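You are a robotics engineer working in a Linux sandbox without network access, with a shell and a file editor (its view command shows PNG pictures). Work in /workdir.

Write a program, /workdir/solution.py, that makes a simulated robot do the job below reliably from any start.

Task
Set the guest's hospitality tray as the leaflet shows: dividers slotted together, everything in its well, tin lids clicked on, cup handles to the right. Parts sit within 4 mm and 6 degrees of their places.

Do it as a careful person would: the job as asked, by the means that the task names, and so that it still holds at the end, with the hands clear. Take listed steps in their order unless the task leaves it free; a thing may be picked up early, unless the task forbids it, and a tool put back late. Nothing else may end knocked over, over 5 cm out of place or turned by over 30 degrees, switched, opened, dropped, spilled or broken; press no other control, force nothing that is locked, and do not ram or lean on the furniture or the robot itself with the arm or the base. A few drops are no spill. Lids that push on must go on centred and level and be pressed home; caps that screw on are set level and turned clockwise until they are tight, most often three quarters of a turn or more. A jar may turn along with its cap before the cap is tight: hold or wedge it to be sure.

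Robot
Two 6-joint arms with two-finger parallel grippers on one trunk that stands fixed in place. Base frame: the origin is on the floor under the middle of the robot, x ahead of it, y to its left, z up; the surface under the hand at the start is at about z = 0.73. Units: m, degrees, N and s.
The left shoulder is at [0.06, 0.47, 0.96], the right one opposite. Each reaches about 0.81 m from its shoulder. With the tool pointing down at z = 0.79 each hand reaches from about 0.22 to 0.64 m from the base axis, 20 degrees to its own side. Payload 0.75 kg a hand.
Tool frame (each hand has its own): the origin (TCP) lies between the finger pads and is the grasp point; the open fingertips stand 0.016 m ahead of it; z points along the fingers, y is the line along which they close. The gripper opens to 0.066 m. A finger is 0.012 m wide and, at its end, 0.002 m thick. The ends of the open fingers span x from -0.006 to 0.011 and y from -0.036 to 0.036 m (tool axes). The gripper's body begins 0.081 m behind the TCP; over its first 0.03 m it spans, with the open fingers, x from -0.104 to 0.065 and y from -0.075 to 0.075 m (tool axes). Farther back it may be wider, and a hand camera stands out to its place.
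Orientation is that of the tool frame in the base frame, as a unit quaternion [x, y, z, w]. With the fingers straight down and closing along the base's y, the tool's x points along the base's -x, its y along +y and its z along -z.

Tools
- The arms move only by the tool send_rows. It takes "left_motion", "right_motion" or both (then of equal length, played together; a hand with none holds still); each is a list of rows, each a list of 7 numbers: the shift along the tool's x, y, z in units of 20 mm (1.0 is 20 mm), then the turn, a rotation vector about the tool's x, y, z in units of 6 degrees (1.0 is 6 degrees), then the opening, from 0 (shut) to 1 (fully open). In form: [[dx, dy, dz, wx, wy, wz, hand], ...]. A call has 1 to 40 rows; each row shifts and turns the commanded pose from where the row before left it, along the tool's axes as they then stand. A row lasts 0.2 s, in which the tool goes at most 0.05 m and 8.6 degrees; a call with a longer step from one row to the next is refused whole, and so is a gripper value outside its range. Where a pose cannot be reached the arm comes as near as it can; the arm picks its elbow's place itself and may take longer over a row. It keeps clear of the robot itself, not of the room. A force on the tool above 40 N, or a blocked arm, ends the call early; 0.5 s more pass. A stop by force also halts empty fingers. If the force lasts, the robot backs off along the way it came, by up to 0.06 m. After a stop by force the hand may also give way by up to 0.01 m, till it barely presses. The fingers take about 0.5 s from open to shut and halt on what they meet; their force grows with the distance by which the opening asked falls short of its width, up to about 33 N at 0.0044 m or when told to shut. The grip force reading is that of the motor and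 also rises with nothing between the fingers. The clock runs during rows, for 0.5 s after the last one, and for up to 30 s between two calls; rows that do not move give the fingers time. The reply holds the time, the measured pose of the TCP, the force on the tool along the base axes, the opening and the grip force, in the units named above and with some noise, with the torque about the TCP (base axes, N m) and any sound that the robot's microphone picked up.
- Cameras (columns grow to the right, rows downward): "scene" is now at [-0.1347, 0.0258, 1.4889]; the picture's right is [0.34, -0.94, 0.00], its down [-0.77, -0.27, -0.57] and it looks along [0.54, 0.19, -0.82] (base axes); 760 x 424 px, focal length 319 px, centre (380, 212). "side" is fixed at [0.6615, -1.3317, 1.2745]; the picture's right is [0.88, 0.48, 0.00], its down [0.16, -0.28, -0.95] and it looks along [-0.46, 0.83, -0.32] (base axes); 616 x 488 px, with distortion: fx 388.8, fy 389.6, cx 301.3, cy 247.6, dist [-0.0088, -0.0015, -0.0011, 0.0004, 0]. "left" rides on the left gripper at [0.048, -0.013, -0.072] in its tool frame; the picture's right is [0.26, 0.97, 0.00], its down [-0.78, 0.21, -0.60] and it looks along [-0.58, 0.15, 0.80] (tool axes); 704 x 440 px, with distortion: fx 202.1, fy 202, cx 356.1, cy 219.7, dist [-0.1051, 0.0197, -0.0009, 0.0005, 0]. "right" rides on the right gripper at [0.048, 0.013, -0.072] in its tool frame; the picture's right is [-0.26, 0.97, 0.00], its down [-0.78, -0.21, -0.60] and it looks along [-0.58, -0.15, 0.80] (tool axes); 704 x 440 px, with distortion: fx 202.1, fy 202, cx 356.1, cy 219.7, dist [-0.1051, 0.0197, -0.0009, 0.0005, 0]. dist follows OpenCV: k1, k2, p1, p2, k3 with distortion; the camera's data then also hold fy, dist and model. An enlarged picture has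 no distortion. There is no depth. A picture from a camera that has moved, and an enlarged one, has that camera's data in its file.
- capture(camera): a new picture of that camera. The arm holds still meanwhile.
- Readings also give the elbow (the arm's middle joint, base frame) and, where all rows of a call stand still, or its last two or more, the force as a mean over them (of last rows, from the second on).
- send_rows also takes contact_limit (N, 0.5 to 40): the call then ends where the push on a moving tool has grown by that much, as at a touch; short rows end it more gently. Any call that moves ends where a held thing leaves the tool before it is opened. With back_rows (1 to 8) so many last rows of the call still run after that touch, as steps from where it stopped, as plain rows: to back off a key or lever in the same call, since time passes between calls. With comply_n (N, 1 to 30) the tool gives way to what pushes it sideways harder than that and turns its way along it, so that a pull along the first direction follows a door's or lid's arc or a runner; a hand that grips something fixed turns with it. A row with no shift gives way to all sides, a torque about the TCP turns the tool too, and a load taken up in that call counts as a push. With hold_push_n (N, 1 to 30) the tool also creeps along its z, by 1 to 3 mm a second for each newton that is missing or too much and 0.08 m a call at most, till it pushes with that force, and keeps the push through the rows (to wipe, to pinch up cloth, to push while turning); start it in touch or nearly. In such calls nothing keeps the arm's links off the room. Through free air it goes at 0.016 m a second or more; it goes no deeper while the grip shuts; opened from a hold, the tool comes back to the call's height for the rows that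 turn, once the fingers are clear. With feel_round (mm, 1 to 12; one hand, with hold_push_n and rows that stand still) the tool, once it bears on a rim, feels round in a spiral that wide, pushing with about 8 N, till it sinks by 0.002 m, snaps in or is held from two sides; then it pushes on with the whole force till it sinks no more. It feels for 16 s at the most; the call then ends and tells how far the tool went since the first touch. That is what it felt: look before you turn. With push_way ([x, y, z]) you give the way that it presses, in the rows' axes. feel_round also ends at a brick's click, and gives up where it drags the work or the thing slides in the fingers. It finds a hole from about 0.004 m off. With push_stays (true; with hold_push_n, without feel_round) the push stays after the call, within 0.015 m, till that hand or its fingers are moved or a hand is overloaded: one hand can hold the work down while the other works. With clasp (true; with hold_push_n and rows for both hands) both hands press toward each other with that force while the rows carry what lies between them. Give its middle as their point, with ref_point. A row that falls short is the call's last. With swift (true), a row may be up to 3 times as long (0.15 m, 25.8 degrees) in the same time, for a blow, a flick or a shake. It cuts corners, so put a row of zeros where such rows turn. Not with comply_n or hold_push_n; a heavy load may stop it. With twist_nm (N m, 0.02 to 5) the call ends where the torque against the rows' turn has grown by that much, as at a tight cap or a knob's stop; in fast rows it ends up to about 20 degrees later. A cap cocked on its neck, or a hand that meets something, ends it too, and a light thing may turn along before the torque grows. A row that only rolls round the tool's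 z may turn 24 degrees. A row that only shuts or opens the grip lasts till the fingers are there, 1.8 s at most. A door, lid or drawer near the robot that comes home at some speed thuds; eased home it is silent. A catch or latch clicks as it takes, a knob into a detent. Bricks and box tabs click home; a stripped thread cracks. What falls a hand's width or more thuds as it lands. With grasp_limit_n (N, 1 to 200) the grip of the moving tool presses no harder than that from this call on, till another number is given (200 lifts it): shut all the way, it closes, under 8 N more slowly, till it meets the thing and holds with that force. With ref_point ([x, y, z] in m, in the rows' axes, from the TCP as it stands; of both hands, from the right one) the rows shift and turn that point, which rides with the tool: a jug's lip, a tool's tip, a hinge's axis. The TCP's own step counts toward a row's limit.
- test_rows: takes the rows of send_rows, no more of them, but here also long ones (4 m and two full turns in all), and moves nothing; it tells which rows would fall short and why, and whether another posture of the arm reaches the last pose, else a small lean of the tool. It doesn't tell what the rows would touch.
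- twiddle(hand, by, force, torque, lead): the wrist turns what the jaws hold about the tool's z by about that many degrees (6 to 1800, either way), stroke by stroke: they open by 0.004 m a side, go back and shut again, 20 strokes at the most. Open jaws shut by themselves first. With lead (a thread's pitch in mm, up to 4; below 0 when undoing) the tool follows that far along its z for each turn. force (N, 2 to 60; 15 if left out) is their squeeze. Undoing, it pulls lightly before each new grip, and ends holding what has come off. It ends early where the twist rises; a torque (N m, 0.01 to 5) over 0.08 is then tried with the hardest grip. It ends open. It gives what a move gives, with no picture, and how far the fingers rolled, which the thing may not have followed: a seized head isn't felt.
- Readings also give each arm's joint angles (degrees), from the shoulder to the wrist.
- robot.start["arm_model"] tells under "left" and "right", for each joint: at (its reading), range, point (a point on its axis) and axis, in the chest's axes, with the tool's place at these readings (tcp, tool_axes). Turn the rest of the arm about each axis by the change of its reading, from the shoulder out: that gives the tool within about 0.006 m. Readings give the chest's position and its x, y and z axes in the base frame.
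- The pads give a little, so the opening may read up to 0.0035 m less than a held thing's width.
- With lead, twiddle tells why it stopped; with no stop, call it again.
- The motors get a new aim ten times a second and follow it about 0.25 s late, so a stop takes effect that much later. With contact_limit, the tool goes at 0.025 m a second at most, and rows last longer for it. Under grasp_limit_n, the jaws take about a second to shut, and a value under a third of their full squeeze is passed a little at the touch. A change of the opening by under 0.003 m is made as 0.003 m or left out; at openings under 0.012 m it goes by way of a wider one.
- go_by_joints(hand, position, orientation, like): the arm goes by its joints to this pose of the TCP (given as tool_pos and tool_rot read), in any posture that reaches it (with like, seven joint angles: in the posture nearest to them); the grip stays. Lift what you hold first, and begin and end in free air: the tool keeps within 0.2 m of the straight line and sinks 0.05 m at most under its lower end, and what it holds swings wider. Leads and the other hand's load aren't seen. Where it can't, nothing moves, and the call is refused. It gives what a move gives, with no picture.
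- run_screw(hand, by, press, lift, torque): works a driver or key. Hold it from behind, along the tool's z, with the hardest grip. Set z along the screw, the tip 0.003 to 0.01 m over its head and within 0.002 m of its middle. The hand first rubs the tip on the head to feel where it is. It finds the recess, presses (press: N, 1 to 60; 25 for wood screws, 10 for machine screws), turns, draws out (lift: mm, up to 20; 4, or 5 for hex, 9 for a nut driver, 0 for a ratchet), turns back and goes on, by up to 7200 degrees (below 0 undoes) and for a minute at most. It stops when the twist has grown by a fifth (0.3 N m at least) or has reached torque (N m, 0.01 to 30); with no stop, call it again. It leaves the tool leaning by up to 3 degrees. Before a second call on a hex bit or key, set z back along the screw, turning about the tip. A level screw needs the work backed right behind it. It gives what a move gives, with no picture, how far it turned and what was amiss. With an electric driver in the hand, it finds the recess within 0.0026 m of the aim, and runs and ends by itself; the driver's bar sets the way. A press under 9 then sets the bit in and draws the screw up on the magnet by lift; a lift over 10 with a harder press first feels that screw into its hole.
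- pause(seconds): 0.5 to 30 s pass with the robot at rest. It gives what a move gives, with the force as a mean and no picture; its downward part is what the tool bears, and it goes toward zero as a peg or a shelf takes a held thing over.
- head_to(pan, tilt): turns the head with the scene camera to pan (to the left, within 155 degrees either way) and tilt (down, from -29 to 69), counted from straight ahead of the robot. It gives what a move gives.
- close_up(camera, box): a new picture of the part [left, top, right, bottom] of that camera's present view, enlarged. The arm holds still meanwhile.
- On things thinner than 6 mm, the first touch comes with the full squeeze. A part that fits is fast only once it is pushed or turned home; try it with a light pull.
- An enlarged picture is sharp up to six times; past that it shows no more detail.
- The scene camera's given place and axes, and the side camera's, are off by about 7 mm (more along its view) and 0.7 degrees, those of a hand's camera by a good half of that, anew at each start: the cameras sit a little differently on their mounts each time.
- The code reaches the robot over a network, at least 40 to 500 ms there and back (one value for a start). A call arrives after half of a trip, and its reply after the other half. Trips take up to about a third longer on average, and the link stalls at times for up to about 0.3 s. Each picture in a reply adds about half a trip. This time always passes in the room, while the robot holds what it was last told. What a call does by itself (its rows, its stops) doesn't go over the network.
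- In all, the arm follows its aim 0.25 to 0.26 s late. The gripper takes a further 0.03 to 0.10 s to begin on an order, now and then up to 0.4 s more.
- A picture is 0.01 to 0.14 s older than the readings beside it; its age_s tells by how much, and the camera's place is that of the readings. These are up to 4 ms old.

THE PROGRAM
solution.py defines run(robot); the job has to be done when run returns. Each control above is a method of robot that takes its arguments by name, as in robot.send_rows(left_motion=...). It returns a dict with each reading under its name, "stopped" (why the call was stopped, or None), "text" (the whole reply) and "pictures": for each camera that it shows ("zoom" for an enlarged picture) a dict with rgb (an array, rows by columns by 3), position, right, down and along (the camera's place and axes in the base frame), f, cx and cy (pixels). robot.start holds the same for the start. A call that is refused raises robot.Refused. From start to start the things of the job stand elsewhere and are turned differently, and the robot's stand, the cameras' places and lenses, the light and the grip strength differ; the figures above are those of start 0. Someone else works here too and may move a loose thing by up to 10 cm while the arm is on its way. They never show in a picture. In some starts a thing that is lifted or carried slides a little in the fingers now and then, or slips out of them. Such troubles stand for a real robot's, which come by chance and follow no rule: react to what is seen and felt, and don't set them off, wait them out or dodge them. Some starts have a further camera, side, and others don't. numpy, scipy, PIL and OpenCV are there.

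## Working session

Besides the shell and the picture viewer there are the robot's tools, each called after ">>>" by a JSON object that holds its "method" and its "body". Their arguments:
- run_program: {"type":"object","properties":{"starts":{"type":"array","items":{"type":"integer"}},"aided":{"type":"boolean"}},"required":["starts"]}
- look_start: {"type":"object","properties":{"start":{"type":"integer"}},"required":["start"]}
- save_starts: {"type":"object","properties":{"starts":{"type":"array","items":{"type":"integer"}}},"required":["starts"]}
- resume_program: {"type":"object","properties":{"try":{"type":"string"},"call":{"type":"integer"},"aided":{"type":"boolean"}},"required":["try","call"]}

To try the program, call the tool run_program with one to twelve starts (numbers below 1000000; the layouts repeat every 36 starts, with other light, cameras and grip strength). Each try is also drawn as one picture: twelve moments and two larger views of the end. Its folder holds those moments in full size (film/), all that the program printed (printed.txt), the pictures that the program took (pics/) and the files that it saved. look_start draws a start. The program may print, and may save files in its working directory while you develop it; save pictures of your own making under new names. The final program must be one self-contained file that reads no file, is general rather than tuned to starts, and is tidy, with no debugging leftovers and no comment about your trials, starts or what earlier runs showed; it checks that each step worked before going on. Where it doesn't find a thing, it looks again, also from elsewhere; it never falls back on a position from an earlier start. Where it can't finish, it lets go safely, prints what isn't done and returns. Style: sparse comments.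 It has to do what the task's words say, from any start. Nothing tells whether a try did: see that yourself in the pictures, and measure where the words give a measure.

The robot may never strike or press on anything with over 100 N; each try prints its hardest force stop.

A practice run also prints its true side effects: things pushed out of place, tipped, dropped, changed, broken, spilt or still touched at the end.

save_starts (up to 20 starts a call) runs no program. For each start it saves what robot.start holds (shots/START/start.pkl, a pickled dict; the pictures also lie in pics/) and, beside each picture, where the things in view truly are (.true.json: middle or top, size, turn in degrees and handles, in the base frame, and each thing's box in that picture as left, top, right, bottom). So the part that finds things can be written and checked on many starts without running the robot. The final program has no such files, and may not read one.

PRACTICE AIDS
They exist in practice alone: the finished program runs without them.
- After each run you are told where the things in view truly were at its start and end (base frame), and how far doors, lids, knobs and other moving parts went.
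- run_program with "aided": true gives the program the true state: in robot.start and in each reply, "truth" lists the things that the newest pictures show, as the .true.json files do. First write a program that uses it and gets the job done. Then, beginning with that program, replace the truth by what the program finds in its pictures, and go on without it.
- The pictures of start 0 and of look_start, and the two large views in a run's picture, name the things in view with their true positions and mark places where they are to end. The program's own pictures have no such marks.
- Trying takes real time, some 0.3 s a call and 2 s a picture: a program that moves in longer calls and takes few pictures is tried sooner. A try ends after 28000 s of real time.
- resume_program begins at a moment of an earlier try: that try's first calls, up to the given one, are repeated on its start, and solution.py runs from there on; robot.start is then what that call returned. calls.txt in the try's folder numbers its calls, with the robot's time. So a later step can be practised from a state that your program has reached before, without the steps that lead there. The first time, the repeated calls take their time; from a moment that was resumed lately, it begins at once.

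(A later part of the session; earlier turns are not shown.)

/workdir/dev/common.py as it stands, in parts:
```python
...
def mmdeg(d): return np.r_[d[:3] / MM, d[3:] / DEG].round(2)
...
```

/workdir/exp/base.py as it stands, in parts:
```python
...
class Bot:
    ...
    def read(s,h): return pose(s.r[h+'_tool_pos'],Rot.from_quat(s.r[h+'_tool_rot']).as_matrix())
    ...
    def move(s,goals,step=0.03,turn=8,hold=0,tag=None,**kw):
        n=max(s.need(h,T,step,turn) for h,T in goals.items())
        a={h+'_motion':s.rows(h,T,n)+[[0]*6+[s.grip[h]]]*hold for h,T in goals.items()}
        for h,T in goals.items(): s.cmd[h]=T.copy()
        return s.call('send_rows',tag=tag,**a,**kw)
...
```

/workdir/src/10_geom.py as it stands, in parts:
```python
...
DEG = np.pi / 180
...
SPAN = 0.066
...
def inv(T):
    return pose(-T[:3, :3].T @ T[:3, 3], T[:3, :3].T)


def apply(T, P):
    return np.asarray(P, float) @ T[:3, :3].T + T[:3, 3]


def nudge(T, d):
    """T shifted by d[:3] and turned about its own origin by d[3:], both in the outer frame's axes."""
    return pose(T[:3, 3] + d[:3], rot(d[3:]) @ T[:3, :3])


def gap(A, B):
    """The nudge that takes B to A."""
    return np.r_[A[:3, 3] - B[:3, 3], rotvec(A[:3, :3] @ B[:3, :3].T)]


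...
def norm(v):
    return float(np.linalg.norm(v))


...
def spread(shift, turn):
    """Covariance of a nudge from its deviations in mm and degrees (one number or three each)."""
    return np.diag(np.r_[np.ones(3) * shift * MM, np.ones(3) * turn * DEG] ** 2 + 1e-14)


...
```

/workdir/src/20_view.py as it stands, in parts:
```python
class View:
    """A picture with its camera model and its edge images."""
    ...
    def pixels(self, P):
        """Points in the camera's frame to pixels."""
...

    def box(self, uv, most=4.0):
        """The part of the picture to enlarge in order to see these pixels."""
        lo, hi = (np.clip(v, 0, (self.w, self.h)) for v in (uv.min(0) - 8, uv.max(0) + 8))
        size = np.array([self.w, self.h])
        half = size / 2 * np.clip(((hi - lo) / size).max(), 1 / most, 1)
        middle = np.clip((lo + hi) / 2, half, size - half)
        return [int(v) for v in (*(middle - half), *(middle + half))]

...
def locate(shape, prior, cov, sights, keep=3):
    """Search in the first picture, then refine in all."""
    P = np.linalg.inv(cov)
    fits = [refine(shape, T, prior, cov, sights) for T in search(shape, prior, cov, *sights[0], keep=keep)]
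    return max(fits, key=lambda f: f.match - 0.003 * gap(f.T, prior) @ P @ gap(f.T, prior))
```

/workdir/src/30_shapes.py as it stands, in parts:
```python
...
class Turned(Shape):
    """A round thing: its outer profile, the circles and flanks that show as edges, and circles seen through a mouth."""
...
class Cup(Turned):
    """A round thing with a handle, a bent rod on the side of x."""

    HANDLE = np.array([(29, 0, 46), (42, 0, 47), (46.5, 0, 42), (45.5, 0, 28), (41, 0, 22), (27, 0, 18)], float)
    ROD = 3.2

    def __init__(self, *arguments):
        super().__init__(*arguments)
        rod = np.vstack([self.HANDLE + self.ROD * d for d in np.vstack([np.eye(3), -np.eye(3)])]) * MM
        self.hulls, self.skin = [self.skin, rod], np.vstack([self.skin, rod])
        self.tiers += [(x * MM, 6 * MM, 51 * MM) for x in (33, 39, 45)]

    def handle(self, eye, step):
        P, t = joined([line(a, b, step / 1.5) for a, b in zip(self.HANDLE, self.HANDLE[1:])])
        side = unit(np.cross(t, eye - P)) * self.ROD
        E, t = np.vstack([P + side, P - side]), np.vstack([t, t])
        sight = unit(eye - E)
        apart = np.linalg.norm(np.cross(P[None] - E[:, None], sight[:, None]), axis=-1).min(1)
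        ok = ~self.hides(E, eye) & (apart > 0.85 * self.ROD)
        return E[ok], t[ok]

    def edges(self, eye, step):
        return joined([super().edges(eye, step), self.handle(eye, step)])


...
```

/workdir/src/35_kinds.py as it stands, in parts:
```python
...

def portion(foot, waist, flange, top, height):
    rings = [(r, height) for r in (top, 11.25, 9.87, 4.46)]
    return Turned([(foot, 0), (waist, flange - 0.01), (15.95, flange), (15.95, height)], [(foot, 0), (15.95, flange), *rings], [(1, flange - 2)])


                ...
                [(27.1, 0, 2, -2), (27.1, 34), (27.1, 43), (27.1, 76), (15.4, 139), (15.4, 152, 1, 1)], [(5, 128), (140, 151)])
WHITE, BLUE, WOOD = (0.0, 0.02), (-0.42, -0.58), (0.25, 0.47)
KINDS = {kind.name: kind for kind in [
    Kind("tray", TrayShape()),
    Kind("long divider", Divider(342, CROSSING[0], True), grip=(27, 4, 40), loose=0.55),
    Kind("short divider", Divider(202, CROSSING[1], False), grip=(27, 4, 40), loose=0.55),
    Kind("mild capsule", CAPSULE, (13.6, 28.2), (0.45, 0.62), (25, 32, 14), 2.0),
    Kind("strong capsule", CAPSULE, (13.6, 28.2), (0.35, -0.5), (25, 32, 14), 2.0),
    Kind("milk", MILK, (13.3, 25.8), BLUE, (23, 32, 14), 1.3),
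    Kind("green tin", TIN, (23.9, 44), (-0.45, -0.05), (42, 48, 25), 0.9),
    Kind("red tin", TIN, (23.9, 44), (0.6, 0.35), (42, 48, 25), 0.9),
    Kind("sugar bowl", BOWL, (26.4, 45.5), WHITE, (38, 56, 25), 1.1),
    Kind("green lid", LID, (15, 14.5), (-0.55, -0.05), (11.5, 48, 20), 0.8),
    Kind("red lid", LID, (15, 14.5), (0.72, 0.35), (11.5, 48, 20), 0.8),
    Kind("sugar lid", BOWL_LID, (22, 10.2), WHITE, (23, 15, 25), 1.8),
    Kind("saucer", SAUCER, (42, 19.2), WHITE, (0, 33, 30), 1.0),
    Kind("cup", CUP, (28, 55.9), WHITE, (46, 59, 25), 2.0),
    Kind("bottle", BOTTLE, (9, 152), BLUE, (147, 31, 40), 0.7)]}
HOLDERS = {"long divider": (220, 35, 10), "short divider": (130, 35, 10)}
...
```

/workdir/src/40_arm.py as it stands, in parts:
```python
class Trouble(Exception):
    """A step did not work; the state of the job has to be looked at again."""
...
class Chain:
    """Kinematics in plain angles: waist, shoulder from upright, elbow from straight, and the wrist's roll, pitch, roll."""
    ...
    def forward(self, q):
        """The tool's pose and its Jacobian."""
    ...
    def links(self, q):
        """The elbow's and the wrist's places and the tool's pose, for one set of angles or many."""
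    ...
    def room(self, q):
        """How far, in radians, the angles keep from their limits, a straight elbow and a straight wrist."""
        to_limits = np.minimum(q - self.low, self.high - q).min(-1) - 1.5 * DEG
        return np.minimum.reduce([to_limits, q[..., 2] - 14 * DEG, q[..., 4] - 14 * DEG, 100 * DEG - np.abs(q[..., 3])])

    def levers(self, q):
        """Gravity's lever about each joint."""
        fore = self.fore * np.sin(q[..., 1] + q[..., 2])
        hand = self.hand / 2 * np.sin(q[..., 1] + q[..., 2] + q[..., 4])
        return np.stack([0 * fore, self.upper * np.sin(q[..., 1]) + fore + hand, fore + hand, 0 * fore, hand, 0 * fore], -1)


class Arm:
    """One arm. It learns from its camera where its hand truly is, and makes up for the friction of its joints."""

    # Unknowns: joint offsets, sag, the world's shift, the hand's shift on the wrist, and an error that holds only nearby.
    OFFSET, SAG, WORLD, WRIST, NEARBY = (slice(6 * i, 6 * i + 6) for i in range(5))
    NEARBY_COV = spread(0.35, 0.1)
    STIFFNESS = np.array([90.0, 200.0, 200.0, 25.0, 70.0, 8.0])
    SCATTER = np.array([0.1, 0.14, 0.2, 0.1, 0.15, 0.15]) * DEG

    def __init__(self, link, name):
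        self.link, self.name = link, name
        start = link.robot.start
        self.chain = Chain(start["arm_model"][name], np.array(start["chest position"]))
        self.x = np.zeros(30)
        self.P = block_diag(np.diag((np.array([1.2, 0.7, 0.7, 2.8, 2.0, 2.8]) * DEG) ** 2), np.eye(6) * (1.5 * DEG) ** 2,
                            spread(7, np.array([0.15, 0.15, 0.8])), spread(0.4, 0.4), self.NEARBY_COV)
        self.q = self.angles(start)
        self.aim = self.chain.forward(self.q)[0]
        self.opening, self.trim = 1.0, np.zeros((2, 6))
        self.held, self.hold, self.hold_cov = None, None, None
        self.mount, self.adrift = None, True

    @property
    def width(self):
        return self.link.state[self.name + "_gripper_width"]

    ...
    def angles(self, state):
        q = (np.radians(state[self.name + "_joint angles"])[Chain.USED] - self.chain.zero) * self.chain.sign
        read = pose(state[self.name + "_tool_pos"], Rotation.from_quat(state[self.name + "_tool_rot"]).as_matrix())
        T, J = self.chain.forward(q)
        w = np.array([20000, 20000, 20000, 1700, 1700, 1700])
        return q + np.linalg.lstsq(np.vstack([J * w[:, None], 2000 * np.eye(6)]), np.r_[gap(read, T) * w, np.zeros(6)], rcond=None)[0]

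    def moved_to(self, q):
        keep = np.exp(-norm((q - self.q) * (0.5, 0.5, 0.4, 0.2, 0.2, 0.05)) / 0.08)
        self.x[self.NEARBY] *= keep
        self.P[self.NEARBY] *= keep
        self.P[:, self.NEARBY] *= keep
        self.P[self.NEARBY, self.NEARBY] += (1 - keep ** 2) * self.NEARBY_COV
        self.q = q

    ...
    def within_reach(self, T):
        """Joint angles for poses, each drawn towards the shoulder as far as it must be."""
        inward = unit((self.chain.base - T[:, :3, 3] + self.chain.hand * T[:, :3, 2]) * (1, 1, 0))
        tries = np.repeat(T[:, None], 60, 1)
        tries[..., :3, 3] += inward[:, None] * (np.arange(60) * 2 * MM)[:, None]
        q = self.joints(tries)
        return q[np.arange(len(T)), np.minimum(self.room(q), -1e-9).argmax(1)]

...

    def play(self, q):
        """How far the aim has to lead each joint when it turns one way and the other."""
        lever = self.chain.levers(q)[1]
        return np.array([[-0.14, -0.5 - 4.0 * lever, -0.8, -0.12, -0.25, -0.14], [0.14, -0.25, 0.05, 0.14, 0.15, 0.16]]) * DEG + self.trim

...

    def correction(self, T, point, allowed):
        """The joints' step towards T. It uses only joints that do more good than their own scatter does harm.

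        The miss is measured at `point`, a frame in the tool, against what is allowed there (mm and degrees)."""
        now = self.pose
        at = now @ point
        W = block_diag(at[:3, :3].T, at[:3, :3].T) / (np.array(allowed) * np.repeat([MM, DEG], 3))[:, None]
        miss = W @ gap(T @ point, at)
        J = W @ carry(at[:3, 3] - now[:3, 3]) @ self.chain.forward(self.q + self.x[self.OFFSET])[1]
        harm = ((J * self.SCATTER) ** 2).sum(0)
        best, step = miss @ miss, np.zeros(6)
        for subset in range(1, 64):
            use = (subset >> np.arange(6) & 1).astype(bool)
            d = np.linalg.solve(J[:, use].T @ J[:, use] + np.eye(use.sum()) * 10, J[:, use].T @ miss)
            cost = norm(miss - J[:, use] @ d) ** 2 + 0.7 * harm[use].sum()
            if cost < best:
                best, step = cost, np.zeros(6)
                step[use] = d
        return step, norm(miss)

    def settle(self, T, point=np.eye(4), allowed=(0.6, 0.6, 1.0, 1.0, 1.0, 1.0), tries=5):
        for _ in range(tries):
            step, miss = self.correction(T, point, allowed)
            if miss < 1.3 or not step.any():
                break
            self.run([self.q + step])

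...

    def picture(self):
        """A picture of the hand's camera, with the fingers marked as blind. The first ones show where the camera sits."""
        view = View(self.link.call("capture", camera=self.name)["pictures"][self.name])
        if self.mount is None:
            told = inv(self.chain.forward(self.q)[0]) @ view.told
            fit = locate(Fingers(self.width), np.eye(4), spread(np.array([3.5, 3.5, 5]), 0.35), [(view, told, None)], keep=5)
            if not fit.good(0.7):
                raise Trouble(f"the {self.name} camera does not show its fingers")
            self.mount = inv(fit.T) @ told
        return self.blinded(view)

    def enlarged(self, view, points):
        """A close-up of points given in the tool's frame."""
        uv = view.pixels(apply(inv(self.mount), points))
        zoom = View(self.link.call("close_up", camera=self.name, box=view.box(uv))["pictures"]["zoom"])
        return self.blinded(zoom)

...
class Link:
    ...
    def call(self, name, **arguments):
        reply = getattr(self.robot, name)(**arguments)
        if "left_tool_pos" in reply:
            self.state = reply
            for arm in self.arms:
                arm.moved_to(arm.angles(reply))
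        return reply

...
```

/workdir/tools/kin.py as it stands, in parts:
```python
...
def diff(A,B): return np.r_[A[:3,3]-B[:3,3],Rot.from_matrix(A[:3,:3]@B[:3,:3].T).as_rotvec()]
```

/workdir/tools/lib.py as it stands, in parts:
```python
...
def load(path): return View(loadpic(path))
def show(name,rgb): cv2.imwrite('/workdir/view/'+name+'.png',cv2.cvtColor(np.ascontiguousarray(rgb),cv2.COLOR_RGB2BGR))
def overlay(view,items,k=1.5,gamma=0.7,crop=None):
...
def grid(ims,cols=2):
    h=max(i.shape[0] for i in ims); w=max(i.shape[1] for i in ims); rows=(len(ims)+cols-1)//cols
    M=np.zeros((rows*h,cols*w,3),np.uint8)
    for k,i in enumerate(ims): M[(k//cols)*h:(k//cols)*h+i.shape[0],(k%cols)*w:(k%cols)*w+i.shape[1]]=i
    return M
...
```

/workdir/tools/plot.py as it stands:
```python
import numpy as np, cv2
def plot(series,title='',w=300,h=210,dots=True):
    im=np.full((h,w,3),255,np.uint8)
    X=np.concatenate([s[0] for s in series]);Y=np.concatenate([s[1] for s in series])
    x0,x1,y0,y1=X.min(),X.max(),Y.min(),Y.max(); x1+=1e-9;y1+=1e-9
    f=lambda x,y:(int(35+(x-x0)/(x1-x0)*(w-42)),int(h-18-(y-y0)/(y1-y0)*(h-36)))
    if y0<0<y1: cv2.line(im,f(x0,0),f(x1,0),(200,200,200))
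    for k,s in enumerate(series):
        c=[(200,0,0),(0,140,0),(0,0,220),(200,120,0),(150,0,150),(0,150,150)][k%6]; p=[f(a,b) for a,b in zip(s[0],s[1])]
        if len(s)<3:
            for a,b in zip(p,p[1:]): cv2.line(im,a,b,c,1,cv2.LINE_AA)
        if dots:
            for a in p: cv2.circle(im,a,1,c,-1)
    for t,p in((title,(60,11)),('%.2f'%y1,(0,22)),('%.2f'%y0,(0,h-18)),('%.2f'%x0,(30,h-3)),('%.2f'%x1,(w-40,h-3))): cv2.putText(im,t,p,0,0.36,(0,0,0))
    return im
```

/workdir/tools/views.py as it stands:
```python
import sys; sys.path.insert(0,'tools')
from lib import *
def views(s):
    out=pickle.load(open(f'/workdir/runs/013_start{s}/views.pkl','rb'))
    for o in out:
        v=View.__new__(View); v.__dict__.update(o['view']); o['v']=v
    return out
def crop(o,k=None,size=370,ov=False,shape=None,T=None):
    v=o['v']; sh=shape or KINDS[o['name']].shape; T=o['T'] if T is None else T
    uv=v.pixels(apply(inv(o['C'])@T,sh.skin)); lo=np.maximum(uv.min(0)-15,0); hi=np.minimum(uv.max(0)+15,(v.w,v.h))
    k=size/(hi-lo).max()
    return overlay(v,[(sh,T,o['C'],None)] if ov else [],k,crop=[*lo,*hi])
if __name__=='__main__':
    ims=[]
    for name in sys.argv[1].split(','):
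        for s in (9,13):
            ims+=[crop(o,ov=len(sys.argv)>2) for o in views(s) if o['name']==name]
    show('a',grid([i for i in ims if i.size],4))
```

View /workdir/view/a.png

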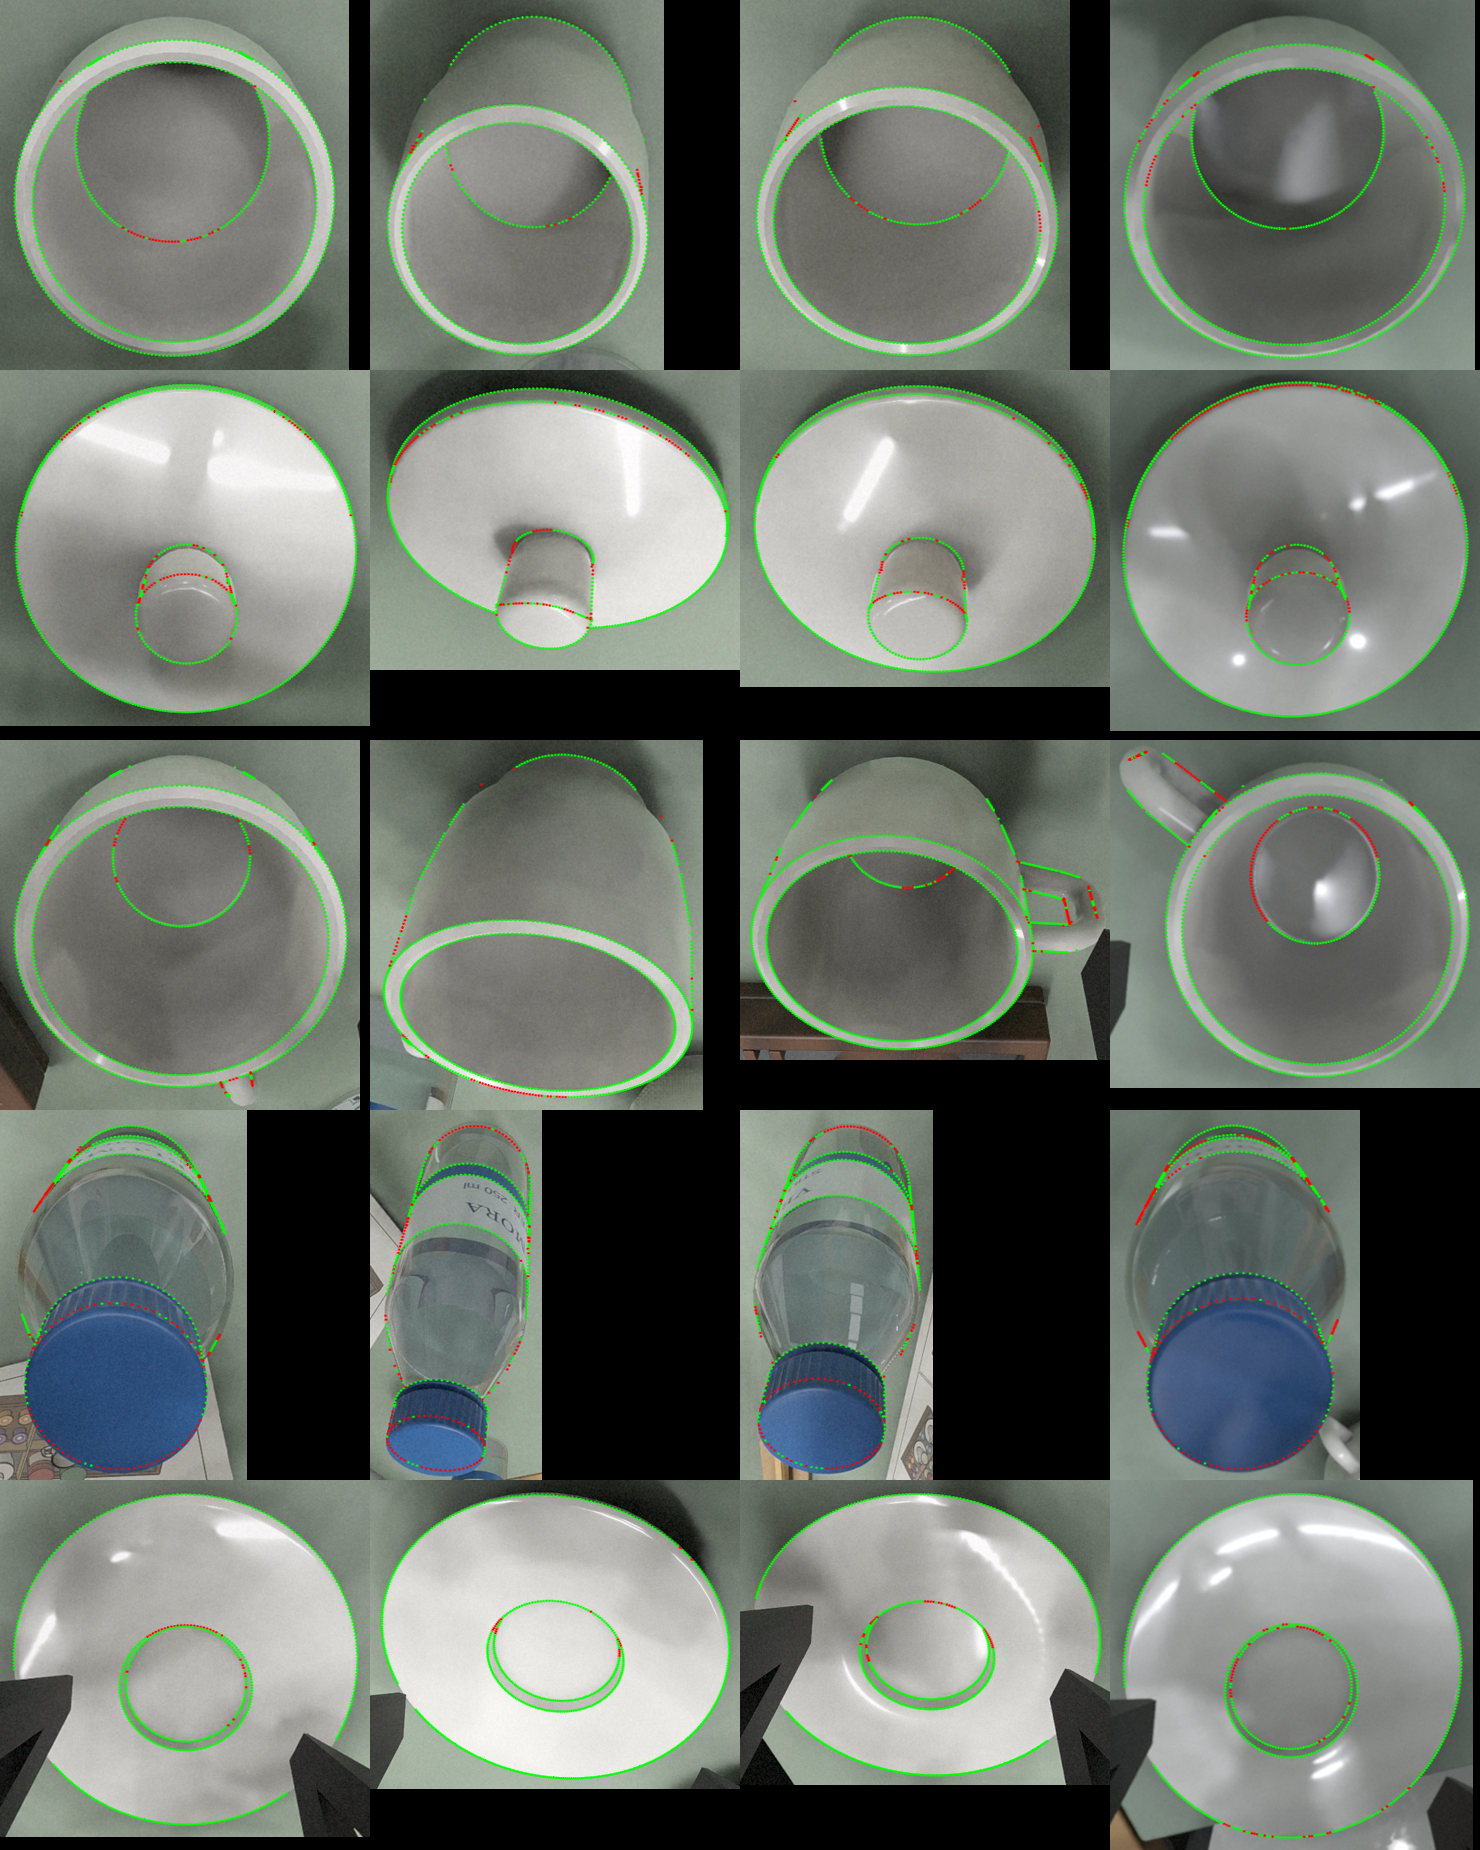

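```bash
cd /workdir; cat exp/steps2.py exp/leads.py; ls dev; for d in runs/00[6-9]*; do echo $d $(ls $d); done
```

```text
import sys; sys.path.insert(0,'tools')
from lib import *
from plot import plot
from scipy.optimize import least_squares
D=pickle.load(open(sys.argv[1],'rb'))
ims=[]
for k in(0,1):
  for h in('left','right'):
    d=[e for e in D if e[0]==k and e[1]==h]
    q=np.degrees([e[3] for e in d]); c=np.degrees([e[4] for e in d]); n=np.degrees([e[5] for e in d])
    for j in range(6):
        u=(c-q)[:,j]; y=(n-q)[:,j]; dc=np.r_[0,np.diff(c[:,j])]
        f=lambda p: u-np.clip(u,p[0],p[1])
        p=least_squares(lambda p:f(p)-y,[-2.3,-0.1] if j==1 else [u.mean()-0.2,u.mean()+0.2]).x; r=y-f(p)
        g=lambda p: (lambda v: v-np.clip(v,p[0],p[1]))(u+p[2]*dc+p[3]*np.sign(dc))
        p2=least_squares(lambda p:g(p)-y,[*p,0,0]).x; r2=y-g(p2)
        mv=np.abs(y)>0.08
        print(k,h,j,p.round(2),'rms %.2f'%r[mv].std(),p2.round(2),'rms %.2f'%r2[mv].std(),'auto %.2f'%np.corrcoef(r2[1:],r2[:-1])[0,1],'cross',np.array([np.corrcoef(r2[mv],(n-q)[mv,i])[0,1] for i in range(6)]).round(1))
        ims.append(plot([(n[mv,j],(c-n)[mv,j]-np.where(y>0,p[1],p[0])[mv],0)],f'{k}{h} j{j}',250,200))
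show('a',grid(ims,6))
exec(open('tools/lib.py').read())
for d in sys.argv[1:]:
    R=pickle.load(open(f'runs/{d}/runs.pkl','rb'))
    st=pickle.load(open('shots/9/start.pkl','rb'))
    for name in('left','right'):
        ch=Chain(st['arm_model'][name],np.array(st['chest position']))
        rs=[r for r in R if r['arm']==name]
        print(d,name,len(rs))
        for j in range(6):
            out=''
            for sg in(-1,1):
                L=[];X=[];big=[]
                for r in rs:
                    P=np.vstack([r['q0'],r['path']]); dq=np.diff(P,axis=0)[:,j]; k=min(3,len(dq))
                    if sg*dq[-k:].sum()>0.25*DEG and (sg*dq[-k:]>0).all():
                        L.append((r['aim'][j]-r['q'][j])/DEG); X.append(ch.levers(r['q'])[[1,2,4]]); big.append(len(dq)>6)
                L=np.array(L);X=np.array(X);big=np.array(big)
                if len(L)>5:
                    A=np.c_[np.ones(len(L)),X[:,{2:1,4:2}.get(j,0)]]; c=np.linalg.lstsq(A,L,rcond=None)[0]
                    out+='  %+d n%3d mean %5.2f sd %.2f (travel %5.2f) fit %5.2f %5.2f*lever res %.2f dsd %.2f |'%(sg,len(L),L.mean(),L.std(),L[big].mean() if big.any() else 0,*c,(L-A@c).std(),np.diff(L).std()/1.41)
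            print('  j',j,out)
collect.py
common.py
some.py
views.py
runs/006_start13 calls.txt film film.png log.pkl out.txt pics printed.txt solution.py
runs/006_start2 calls.txt film film.png log.pkl out.txt pics printed.txt solution.py
runs/006_start9 calls.txt film film.png log.pkl out.txt pics printed.txt solution.py
runs/007_start4 calls.txt film film.png log.pkl out.txt pics printed.txt solution.py
runs/008_start4 calls.txt film film.png log.pkl out.txt pics printed.txt solution.py steps.pkl
runs/009_start4 calls.txt film film.png log.pkl out.txt pics printed.txt solution.py
```

```bash
cd /workdir; python - <<'E'
exec(open('tools/lib.py').read())
np.set_printoptions(precision=1)
st=pickle.load(open('shots/9/start.pkl','rb'))
for d in ('013_start9','013_start13'):
    R=pickle.load(open(f'runs/{d}/runs.pkl','rb'))
    for name in('left','right'):
        ch=Chain(st['arm_model'][name],np.array(st['chest position'])); last=np.zeros(6)
        if d[-1]=='9': print(name,np.degrees(ch.low),np.degrees(ch.high),ch.upper,ch.fore,ch.hand,np.degrees(ch.zero),ch.sign)
        for r in R:
            if r['arm']!=name: continue
            e=np.degrees(r['aim']-r['q'])
            if np.abs(e-last)[[0,2,3,4,5]].max()>2:
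                P=r['path']; el,wr,T=ch.links(P); rad=np.linalg.norm((wr-ch.base)[:,:2],axis=1); rt=np.linalg.norm((T[:,:3,3]-ch.base)[:,:2],axis=1)
                print(d,name,r['c'],'lead',e,'min',np.degrees(P.min(0)),'max',np.degrees(P.max(0)),'wrist r %.3f tool r %.3f'%(rad.min(),rt.min()),'z %.2f'%T[rt.argmin(),2,3])
            last=e
E
tail -5 runs/013_start13/calls.txt; grep -n "go_by" runs/013_start13/calls.txt | head
```

```text
left [-175.   -92.8   -9.2 -175.  -105.  -175. ] [175.   81.2 166.8 175.  126.  175. ] 0.30584638159454597 0.30005938288273126 0.19971932433031367 [ -0.  -11.2  11.2   0.    0.   -0. ] [-1.  1.  1. -1.  1. -1.]
013_start9 left 229 lead [-0.1 -0.2 -2.8 -0.   1.5 -0. ] min [-11.8  77.1  11.1   0.1  90.6  -2.8] max [-11.8  77.1  11.1   0.1  90.6  -2.8] wrist r 0.598 tool r 0.602 z 0.84
013_start9 left 230 lead [-0.1 -3.9  1.4  0.  -1.1 -0. ] min [-11.8  75.4  14.6   0.1  86.7  -2.8] max [-11.8  76.3  17.3   0.1  88.5  -2.8] wrist r 0.596 tool r 0.598 z 0.82
013_start9 left 249 lead [-0.  -2.8 -1.5 -0.1  0.7  0. ] min [ -11.3   74.2   17.3   -0.    87.3 -152.5] max [ -11.3   74.2   17.3   -0.    87.3 -152.5] wrist r 0.594 tool r 0.598 z 0.84
right [-175.   -92.8   -9.2 -175.  -105.  -174.9] [175.   81.2 166.8 175.  126.  175.1] 0.3058577442142704 0.29991952024387275 0.19971233761034848 [ -0.  -11.2  11.2   0.    0.   -0.1] [1. 1. 1. 1. 1. 1.]
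013_start9 right 203 lead [-0.  -1.   1.1 -0.3 -0.8  0.3] min [ 33.   75.2  14.5 -10.3  82.3 -85.2] max [47.1 79.4 18.4 22.8 88.  73.8] wrist r 0.595 tool r 0.597 z 0.83
013_start13 left 301 lead [  0.4   9.7   1.5  -0.5 -11.    0.9] min [   3.1   -4.6  141.3  -14.8   23.3 -146.7] max [ 17.5  12.6 143.8  -2.1  40.   90.2] wrist r 0.172 tool r 0.181 z 0.84
013_start13 left 308 lead [-0.1  4.6  0.5  0.2 -6.   0.5] min [ -16.3  -13.2  104.7   -2.6   44.7 -142. ] max [  0.8  30.4 130.6  -1.7  65.5   0.9] wrist r 0.196 tool r 0.187 z 0.92
013_start13 left 315 lead [-0.3  5.5  1.1  4.7 -5.3 -5.9] min [ -34.2   21.6   99.     0.1   43.3 -115.8] max [-16.9  30.8 110.8  35.7  66.3  -6.4] wrist r 0.343 tool r 0.347 z 0.88
013_start13 left 318 lead [ 0.1  2.7  1.1  2.8 -5.1 -3.7] min [ -34.    25.4  110.7   30.4   48.1 -108.5] max [ -34.    25.4  110.7   30.4   48.1 -108.5] wrist r 0.339 tool r 0.348 z 0.84
013_start13 left 322 lead [ 0.2  5.   1.3 -1.5 -6.1  2.4] min [-32.2  17.2 108.2 -16.4  41.5 -86.7] max [ -7.8  28.9 108.3  21.1  62.3  90.4] wrist r 0.335 tool r 0.321 z 0.89
013_start13 left 336 lead [-0.1  0.9  4.6  0.2 -5.8  0.1] min [ -23.3   18.2   45.3   -3.    68.2 -148.3] max [-16.1  51.7  99.9  -1.7  83.2   0.7] wrist r 0.363 tool r 0.338 z 0.92
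013_start13 left 342 lead [ -0.   -5.5  15.    0.3 -10.7   0.5] min [-23.3  53.7  27.   -2.8  99.5   0.5] max [-23.3  54.   28.7  -2.7 100.8   0.5] wrist r 0.544 tool r 0.537 z 0.98
013_start13 left 343 lead [-12.2 -17.6  59.2  26.3 -45.7 -85.4] min [-35.8  45.7  18.8  -1.   70.9 -90.1] max [-24.3  56.6  61.3  24.2 105.6  -6.8] wrist r 0.506 tool r 0.524 z 0.90
013_start13 left 346 lead [-0.1  1.7 -5.  -0.   2.2 -0.5] min [-23.8  62.7  -0.3  -2.  117.5  -4.8] max [-23.8  62.7  -0.3  -2.  117.5  -4.8] wrist r 0.538 tool r 0.538 z 1.04
013_start13 left 347 lead [-0.2 -2.  -0.2  0.1 -0.3 -0.4] min [-23.8  58.4   8.5  -1.9 109.7  -4.5] max [-23.8  60.   12.6  -1.9 112.2  -4.5] wrist r 0.544 tool r 0.542 z 1.02
013_start13 left 348 lead [-0.2  3.3 -7.1  0.2  3.4 -0.5] min [-23.8  60.8   7.7  -1.9 112.3  -4.3] max [-23.8  60.8   7.7  -1.9 112.3  -4.3] wrist r 0.546 tool r 0.543 z 1.02
013_start13 left 349 lead [-0.1 -1.9 -0.5  0.  -0.3 -0.4] min [-23.8  57.2  16.   -2.  105.8  -3.9] max [-23.8  57.7  18.   -2.  107.3  -3.9] wrist r 0.547 tool r 0.543 z 1.01
013_start13 right 193 lead [ 0.  -0.4 -0.5 -0.1 -0.1  0. ] min [45.8 81.2 12.1 -3.  88.1  0.9] max [45.8 81.8 12.3 -3.  88.5  0.9] wrist r 0.602 tool r 0.595 z 0.79
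013_start13 right 194 lead [-0.  -5.2  6.6  0.  -3.8  0.2] min [45.8 81.2 11.7 -3.  88.6  0.9] max [45.8 81.2 11.7 -3.  88.6  0.9] wrist r 0.602 tool r 0.597 z 0.79
013_start13 right 195 lead [-0.1 -6.5  8.8 -0.1 -5.   0.1] min [45.6 81.1  7.2 -3.1 88.5  0.6] max [45.7 82.2 10.5 -3.1 90.7  0.7] wrist r 0.602 tool r 0.602 z 0.80
013_start13 right 196 lead [-0.1 -1.1  1.   0.1 -0.8 -0.7] min [ 36.4  76.7  14.9  -3.1  79.8 -82.5] max [45.5 79.1 18.2 21.7 87.9  0.4] wrist r 0.597 tool r 0.599 z 0.82
013_start13 right 201 lead [ 0.  -2.2 -1.7  0.   1.  -0.1] min [ 36.5  79.1  16.8  21.2  80.7 -81. ] max [ 36.5  79.1  16.8  21.2  80.7 -81. ] wrist r 0.599 tool r 0.616 z 0.80
013_start13 right 202 lead [-0.1 -0.8  0.9  0.3 -0.7 -0.6] min [ 36.4  77.8  18.7  21.1  78.4 -81.5] max [ 36.5  78.2  18.9  21.2  78.9 -81.2] wrist r 0.597 tool r 0.619 z 0.80
013_start13 right 217 lead [-0.4 -1.3 -0.2 -0.1 -0.1  0. ] min [ -46.2    0.8   14.3   -3.1   84.3 -149. ] max [ 46.3  79.3  95.9  -3.   86.  -17.8] wrist r 0.302 tool r 0.299 z 1.03
359 527.6 s close_up
360 528.6 s send_rows
361 529.8 s send_rows
362 530.6 s send_rows
363 531.8 s send_rows
1:1 0.8 s go_by_joints
4:4 7.0 s go_by_joints
```

```bash
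cd /workdir; cp -r src /tmp/src_old; python - <<'E'
import re
p='src/40_arm.py'; s=open(p).read()
s=s.replace('''        """How far, in radians, the angles keep from their limits, a straight elbow and a straight wrist."""
        to_limits = np.minimum(q - self.low, self.high - q).min(-1) - 1.5 * DEG
        return np.minimum.reduce([to_limits, q[..., 2] - 14 * DEG, q[..., 4] - 14 * DEG, 100 * DEG - np.abs(q[..., 3])])
''','''        """How far, in radians, the angles keep from their limits, a straight or folded elbow and a straight wrist."""
        to_limits = np.minimum(q - self.low, self.high - q).min(-1) - 1.5 * DEG
        return np.minimum.reduce([to_limits, q[..., 2] - 14 * DEG, 136 * DEG - q[..., 2], q[..., 4] - 14 * DEG, 100 * DEG - np.abs(q[..., 3])])
''')
s=s.replace('''class Arm:
    """One arm.''','''class Play:
    """How far a joint's aim has to lead it before friction lets it turn; it is learnt as the arm moves.

    Each joint has a dead band with a middle and a half width. Both have a fixed part, a part that grows with
    gravity's lever, and a part that holds only nearby."""

    GUESS = np.array([[0, 0, 0.2, 0], [-1.4, -3, 1.15, 1.6], [-0.37, -1, 0.5, 0.8], [0, 0, 0.18, 0], [-0.05, 0, 0.2, 0], [0, 0, 0.18, 0]]) * DEG
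    DOUBT = np.array([[0.05, 0, 0.1, 0], [0.4, 1.5, 0.4, 1], [0.3, 1.5, 0.2, 1], [0.05, 0, 0.1, 0], [0.1, 1, 0.1, 0.5], [0.05, 0, 0.1, 0]]) * DEG
    NEARBY = np.array([[0.05, 0.05], [0.17, 0.12], [0.18, 0.14], [0.1, 0.06], [0.09, 0.06], [0.07, 0.06]]) * DEG
    NOISE = np.array([0.05, 0.08, 0.1, 0.07, 0.06, 0.06]) * DEG

    def __init__(self, chain):
        self.chain, self.x = chain, np.c_[self.GUESS, np.zeros((6, 2))]
        self.P = np.array([np.diag(row ** 2) for row in np.c_[self.DOUBT, self.NEARBY]])

    def terms(self, q, way):
        lever, way = self.chain.levers(q) - (0, 0.5, 0.3, 0, 0, 0), way * np.ones(6)
        return np.stack([np.ones(6), lever, way, way * lever, np.ones(6), way], -1)

    def lead(self, q, way):
        return q + (self.terms(q, way) * self.x).sum(1)

    def fade(self, keep):
        self.x[:, 4:] *= keep
        self.P[:, 4:] *= keep
        self.P[:, :, 4:] *= keep
        self.P[:, [4, 5], [4, 5]] += (1 - keep ** 2) * self.NEARBY ** 2

    def learn(self, start, q, aim, way):
        """Takes in where the joints came to rest after they were sent these ways."""
        miss = aim - self.lead(q, way)
        stuck = (q - start) * way < 0.02 * DEG
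        for j in np.flatnonzero((way != 0) & ~(stuck & (miss * way < 0))):
            H = self.terms(q, way)[j]
            S = H @ self.P[j] @ H + self.NOISE[j] ** 2
            K = self.P[j] @ H / S
            self.x[j] += K * np.clip(miss[j], -3 * np.sqrt(S), 3 * np.sqrt(S))
            self.P[j] -= np.outer(K, K) * S


class Arm:
    """One arm.''')
s=s.replace('''        self.aim = self.chain.forward(self.q)[0]
        self.opening, self.trim = 1.0, np.zeros((2, 6))
        self.held, self.hold, self.hold_cov = None, None, None
        self.mount, self.adrift = None, True
''','''        self.play, self.aim, self.opening = Play(self.chain), None, 1.0
        self.held, self.hold, self.hold_cov = None, None, None
        self.mount, self.lens = None, None
''')
s=s.replace('''        keep = np.exp(-norm((q - self.q) * (0.5, 0.5, 0.4, 0.2, 0.2, 0.05)) / 0.08)
''','''        far = norm((q - self.q) * (0.5, 0.5, 0.4, 0.2, 0.2, 0.05))
        keep = np.exp(-far / 0.08)
        self.play.fade(np.exp(-far / 0.1))
''')
a=s.index('    def play(self, q):'); b=s.index('    def correction(self')
s=s[:a]+'''    def move(self, name, **arguments):
        reply = self.link.call(name, **arguments)
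        if reply["stopped"]:
            self.aim = None
            raise Trouble(f"the {self.name} arm was stopped: {reply['stopped']}")

    def rows(self, aims, **options):
        """Moves the commanded pose through these joint angles, one row each where the step allows it."""
        rows, at = [], self.chain.forward(self.q if self.aim is None else self.aim)[0]
        for q in aims:
            d = gap(self.chain.forward(q)[0], at)
            n = int(max(norm(d[:3]) / 0.045, norm(d[3:]) / (8 * DEG))) + 1
            for _ in range(n):
                rows.append([*(at[:3, :3].T @ d[:3] / n / 0.02), *(at[:3, :3].T @ d[3:] / n / (6 * DEG)), self.opening])
                at = nudge(at, d / n)
        for i in range(0, len(rows), 40):
            self.move("send_rows", **{self.name + "_motion": np.array(rows[i:i + 40]).tolist()}, **options)
        self.aim = aims[-1]

    def go(self, aim):
        """Sets the joints' aims exactly; for short ways only."""
        aim = np.clip(aim, self.chain.low + 0.05 * DEG, self.chain.high - 0.05 * DEG)
        aim[2] = max(aim[2], 4 * DEG)
        T, like = self.chain.forward(aim)[0], np.insert(np.degrees(self.chain.zero + self.chain.sign * aim), 2, 0)
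        try:
            self.move("go_by_joints", hand=self.name, position=T[:3, 3].tolist(), like=like.tolist(),
                      orientation=Rotation.from_matrix(T[:3, :3]).as_quat().tolist())
            self.aim = aim
        except self.link.robot.Refused:
            self.rows([aim])

    def relax(self):
        self.go(self.play.lead(self.q, 0))

    def step(self, q, free=True):
        """A short move to joint angles. The play is taken up first, so that the joints start together."""
        way = np.sign(q - self.q) * (np.abs(q - self.q) > 0.02 * DEG)
        ready, centre = self.play.lead(self.q, way), self.play.lead(self.q, 0)
        if self.aim is None or ((ready - self.aim) * way > np.array([0.5, 0.5, 0.5, 0.7, 0.7, 0.5]) * DEG).any():
            self.go(ready - np.minimum(np.abs(ready - centre), 0.25 * DEG) * way)
        start = self.q
        self.go(self.play.lead(q, way))
        if free:
            self.play.learn(start, self.q, self.aim, way)

    def sweep(self, path):
        """Takes the joints through a path, one row for each of its points."""
        if self.aim is None:
            self.relax()
        ways = np.tanh(np.diff(np.vstack([self.q, path]), axis=0) / (0.04 * DEG))
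        if len(path) > 1:
            self.rows([self.play.lead(q, way) for q, way in zip(path[:-1], ways)])
        self.step(path[-1])

    def straight(self, T, stride=0.012, free=True):
        start = self.pose
        d = gap(T, start)
        n = int(max(norm(d[:3]) / stride, norm(d[3:]) / (5 * DEG))) + 1
        for k in range(1, n + 1):
            self.step(self.within_reach(nudge(start, d * k / n)[None])[0], free)

'''+s[b:]
a=s.index('    def settle(self'); b=s.index('    def picture(self):')
s=s[:a]+'''    def settle(self, T, point, allowed, tries=5):
        for _ in range(tries):
            step, miss = self.correction(T, point, allowed)
            if miss < 1.3 or not step.any():
                break
            self.step(self.q + step)

    def grip(self, width, force=None):
        """Sets the fingers while the arm rests."""
        self.opening = float(np.clip(width / SPAN, 0, 1))
        rows = [[0, 0, 0, 0, 0, 0, self.opening]] * (6 if force else 2)
        self.link.call("send_rows", **{self.name + "_motion": rows}, **({"grasp_limit_n": force} if force else {}))

    def push(self, force):
        """Bears down with a force, by aiming each joint ahead as far as its spring needs."""
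        twist = self.chain.forward(self.q)[1][2] * -force
        self.go(self.play.lead(self.q, np.tanh(twist / 0.3)) + twist / self.STIFFNESS)

'''+s[b:]
s=s.replace('''            self.mount = inv(fit.T) @ told
''','''            self.mount, self.lens = inv(fit.T) @ told, view
''')
s=s.replace('''    def enlarged(self, view, points):
        """A close-up of points given in the tool's frame."""
        uv = view.pixels(apply(inv(self.mount), points))
        zoom = View(self.link.call("close_up", camera=self.name, box=view.box(uv))["pictures"]["zoom"])
''','''    def enlarged(self, points, margin=8):
        """A close-up of these points."""
        uv = self.lens.pixels(apply(inv(self.pose @ self.mount), points))
        zoom = View(self.link.call("close_up", camera=self.name, box=self.lens.box(uv, margin))["pictures"]["zoom"])
''')
s=s.replace("SCATTER = np.array([0.1, 0.14, 0.2, 0.1, 0.15, 0.15]) * DEG","SCATTER = np.array([0.07, 0.1, 0.15, 0.1, 0.09, 0.09]) * DEG")
open(p,'w').write(s)
p='src/20_view.py'; s=open(p).read()
s=s.replace('def box(self, uv, most=4.0):','def box(self, uv, margin, most=4.0):').replace('(uv.min(0) - 8, uv.max(0) + 8)','(uv.min(0) - margin, uv.max(0) + margin)')
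open(p,'w').write(s)

p='src/35_kinds.py'; s=open(p).read()
a=s.index('def portion('); b=s.index('WHITE, BLUE')
s=s[:a]+'''def portion(foot, waist, top, height):
    rings, flange = [(r, height) for r in (top, 11.27, 9.97, 4.47)], height - 1.7
    return Turned([(foot, 0), (waist, flange - 0.01), (16.02, flange), (16.02, height)], [(foot, 0.8), (16.02, flange), *rings], [(2, flange - 2)])


CAPSULE, MILK = portion(11.45, 12.88, 16.02, 28.75), portion(12.4, 14.18, 15.5, 26.6)
TIN = Turned([(24.07, 0), (24.07, 49.7), (22.53, 50.05), (22.53, 59.75)],
             [(24.07, 1), (24.07, 49.7), (22.53, 50.07), (22.53, 59.75, 0.8, 0.8), (21.38, 59.751)], [(2, 48), (52, 57)])
LID = Turned([(24.07, 0), (24.07, 14.7)], [(24.07, 0), (24.07, 14.7, 1.6, 1.6)], [(1, 13)])
BOWL = Turned([(24.14, 0), (24.2, 9), (26.7, 16), (27.3, 28), (28.1, 45.7)], [(24.14, 0.9), (24.98, 45.7), (28.1, 45.7)], [(2, 8)], [(21.03, 4.7, 24.98, 45.7)])
BOWL_LID = Turned([(23, 0), (23, 6.3), (28.07, 6.31), (28.07, 8.9), (6.7, 13.3), (7.54, 27.7)],
                  [(7.54, 27.7, 2.9, 2.9), (28.07, 6.32), (28.07, 8.9, 0.66, 0.66)], [(15, 25)])
SAUCER = Turned([(28, 0), (28, 7), (53.3, 18), (53.3, 19.7)], [(53.3, 19.7)], [], [(22.35, 11.7, 53.3, 19.7), (20.9, 7.7, 22.35, 11.7)])
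CUP_LINES = ([(18.7, 0), (20.55, 5), (24.86, 11), (26.8, 20), (29, 35), (29.44, 56)], [(18.7, 0), (26.32, 56), (29.44, 56)],
             [(6, 54)], [(16.73, 5.7, 26.32, 56)])
CUP = Cup(*CUP_LINES)
BODIES = {CUP: Turned(*CUP_LINES)}
BOTTLE = Turned([(27.4, 0), (27.4, 95), (21.66, 115), (13.25, 130), (13, 139.19), (15.62, 139.2), (15.62, 152.8)],
                [(27.4, 0, 3, -3), (27.4, 35.6), (27.4, 44.4), (27.4, 77.8), (15.62, 139.2), (15.62, 153.6, 1.2, 1.2)], [(5, 128), (140, 150)])
'''+s[b:]
s=s.replace('(13.6, 28.2)','(13.6, 28.75)').replace('(13.3, 25.8)','(13.3, 26.6)').replace('(23.9, 44)','(24.07, 45)').replace('(26.4, 45.5)','(26.4, 45.7)').replace('(15, 14.5)','(15, 14.7)').replace('(42, 19.2)','(42, 19.7)').replace('(28, 55.9)','(28, 56)').replace('(9, 152)','(9, 152.8)')
open(p,'w').write(s)
p='src/30_shapes.py'; s=open(p).read()
s=s.replace("HANDLE = np.array([(29, 0, 46), (42, 0, 47), (46.5, 0, 42), (45.5, 0, 28), (41, 0, 22), (27, 0, 18)], float)\n    ROD = 3.2","HANDLE = np.array([(28.6, 0, 45.65), (39.1, 0, 45.4), (43.3, 0, 42.1), (43.3, 0, 26.5), (38.5, 0, 24.3), (26.5, 0, 20.35)])\n    ROD = 3.13")
open(p,'w').write(s)
E
cat > exp/cal3.py <<'E'
import sys; sys.path.insert(0,'tools')
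from views import *
ims=[]
for o in views(9)+views(13):
    if o['name']!=sys.argv[1]: continue
    v=o['v']; sh=KINDS[o['name']].shape
    f=locate(sh,o['T'],spread(np.array([1.5,1.5,1.5]),np.array([.3,.3,.01])),[(v,o['C'],None)]); print(round(f.match,2),mmdeg(gap(f.T,o['T'])))
    uv=v.pixels(apply(inv(o['C'])@f.T,sh.skin[sh.skin[:,2]>0.125])); lo=np.maximum(uv.min(0)-15,0); hi=np.minimum(uv.max(0)+15,(v.w,v.h))
    ims.append(overlay(v,[(sh,f.T,o['C'],None)],370/(hi-lo).max(),crop=[*lo,*hi]))
show('a',grid(ims,4))
E
python exp/cal3.py bottle
```

```text
0.76 [0.11 0.09 1.07 0.06 0.14 0.  ]
0.77 [-0.6  -0.9   2.22 -0.06  0.1  -0.  ]
0.77 [-0.06 -0.57  1.2  -0.08  0.03  0.  ]
0.7 [ 0.04 -0.27  2.75 -0.19  0.11  0.  ]
0.67 [ 0.24 -0.07  0.39 -0.05  0.16  0.  ]
0.77 [ 0.24 -0.15 -1.01 -0.08  0.14 -0.  ]
0.71 [-0.2   0.25  1.29 -0.05 -0.04 -0.  ]
0.76 [-0.06  0.19  1.24  0.03  0.16  0.  ]
```

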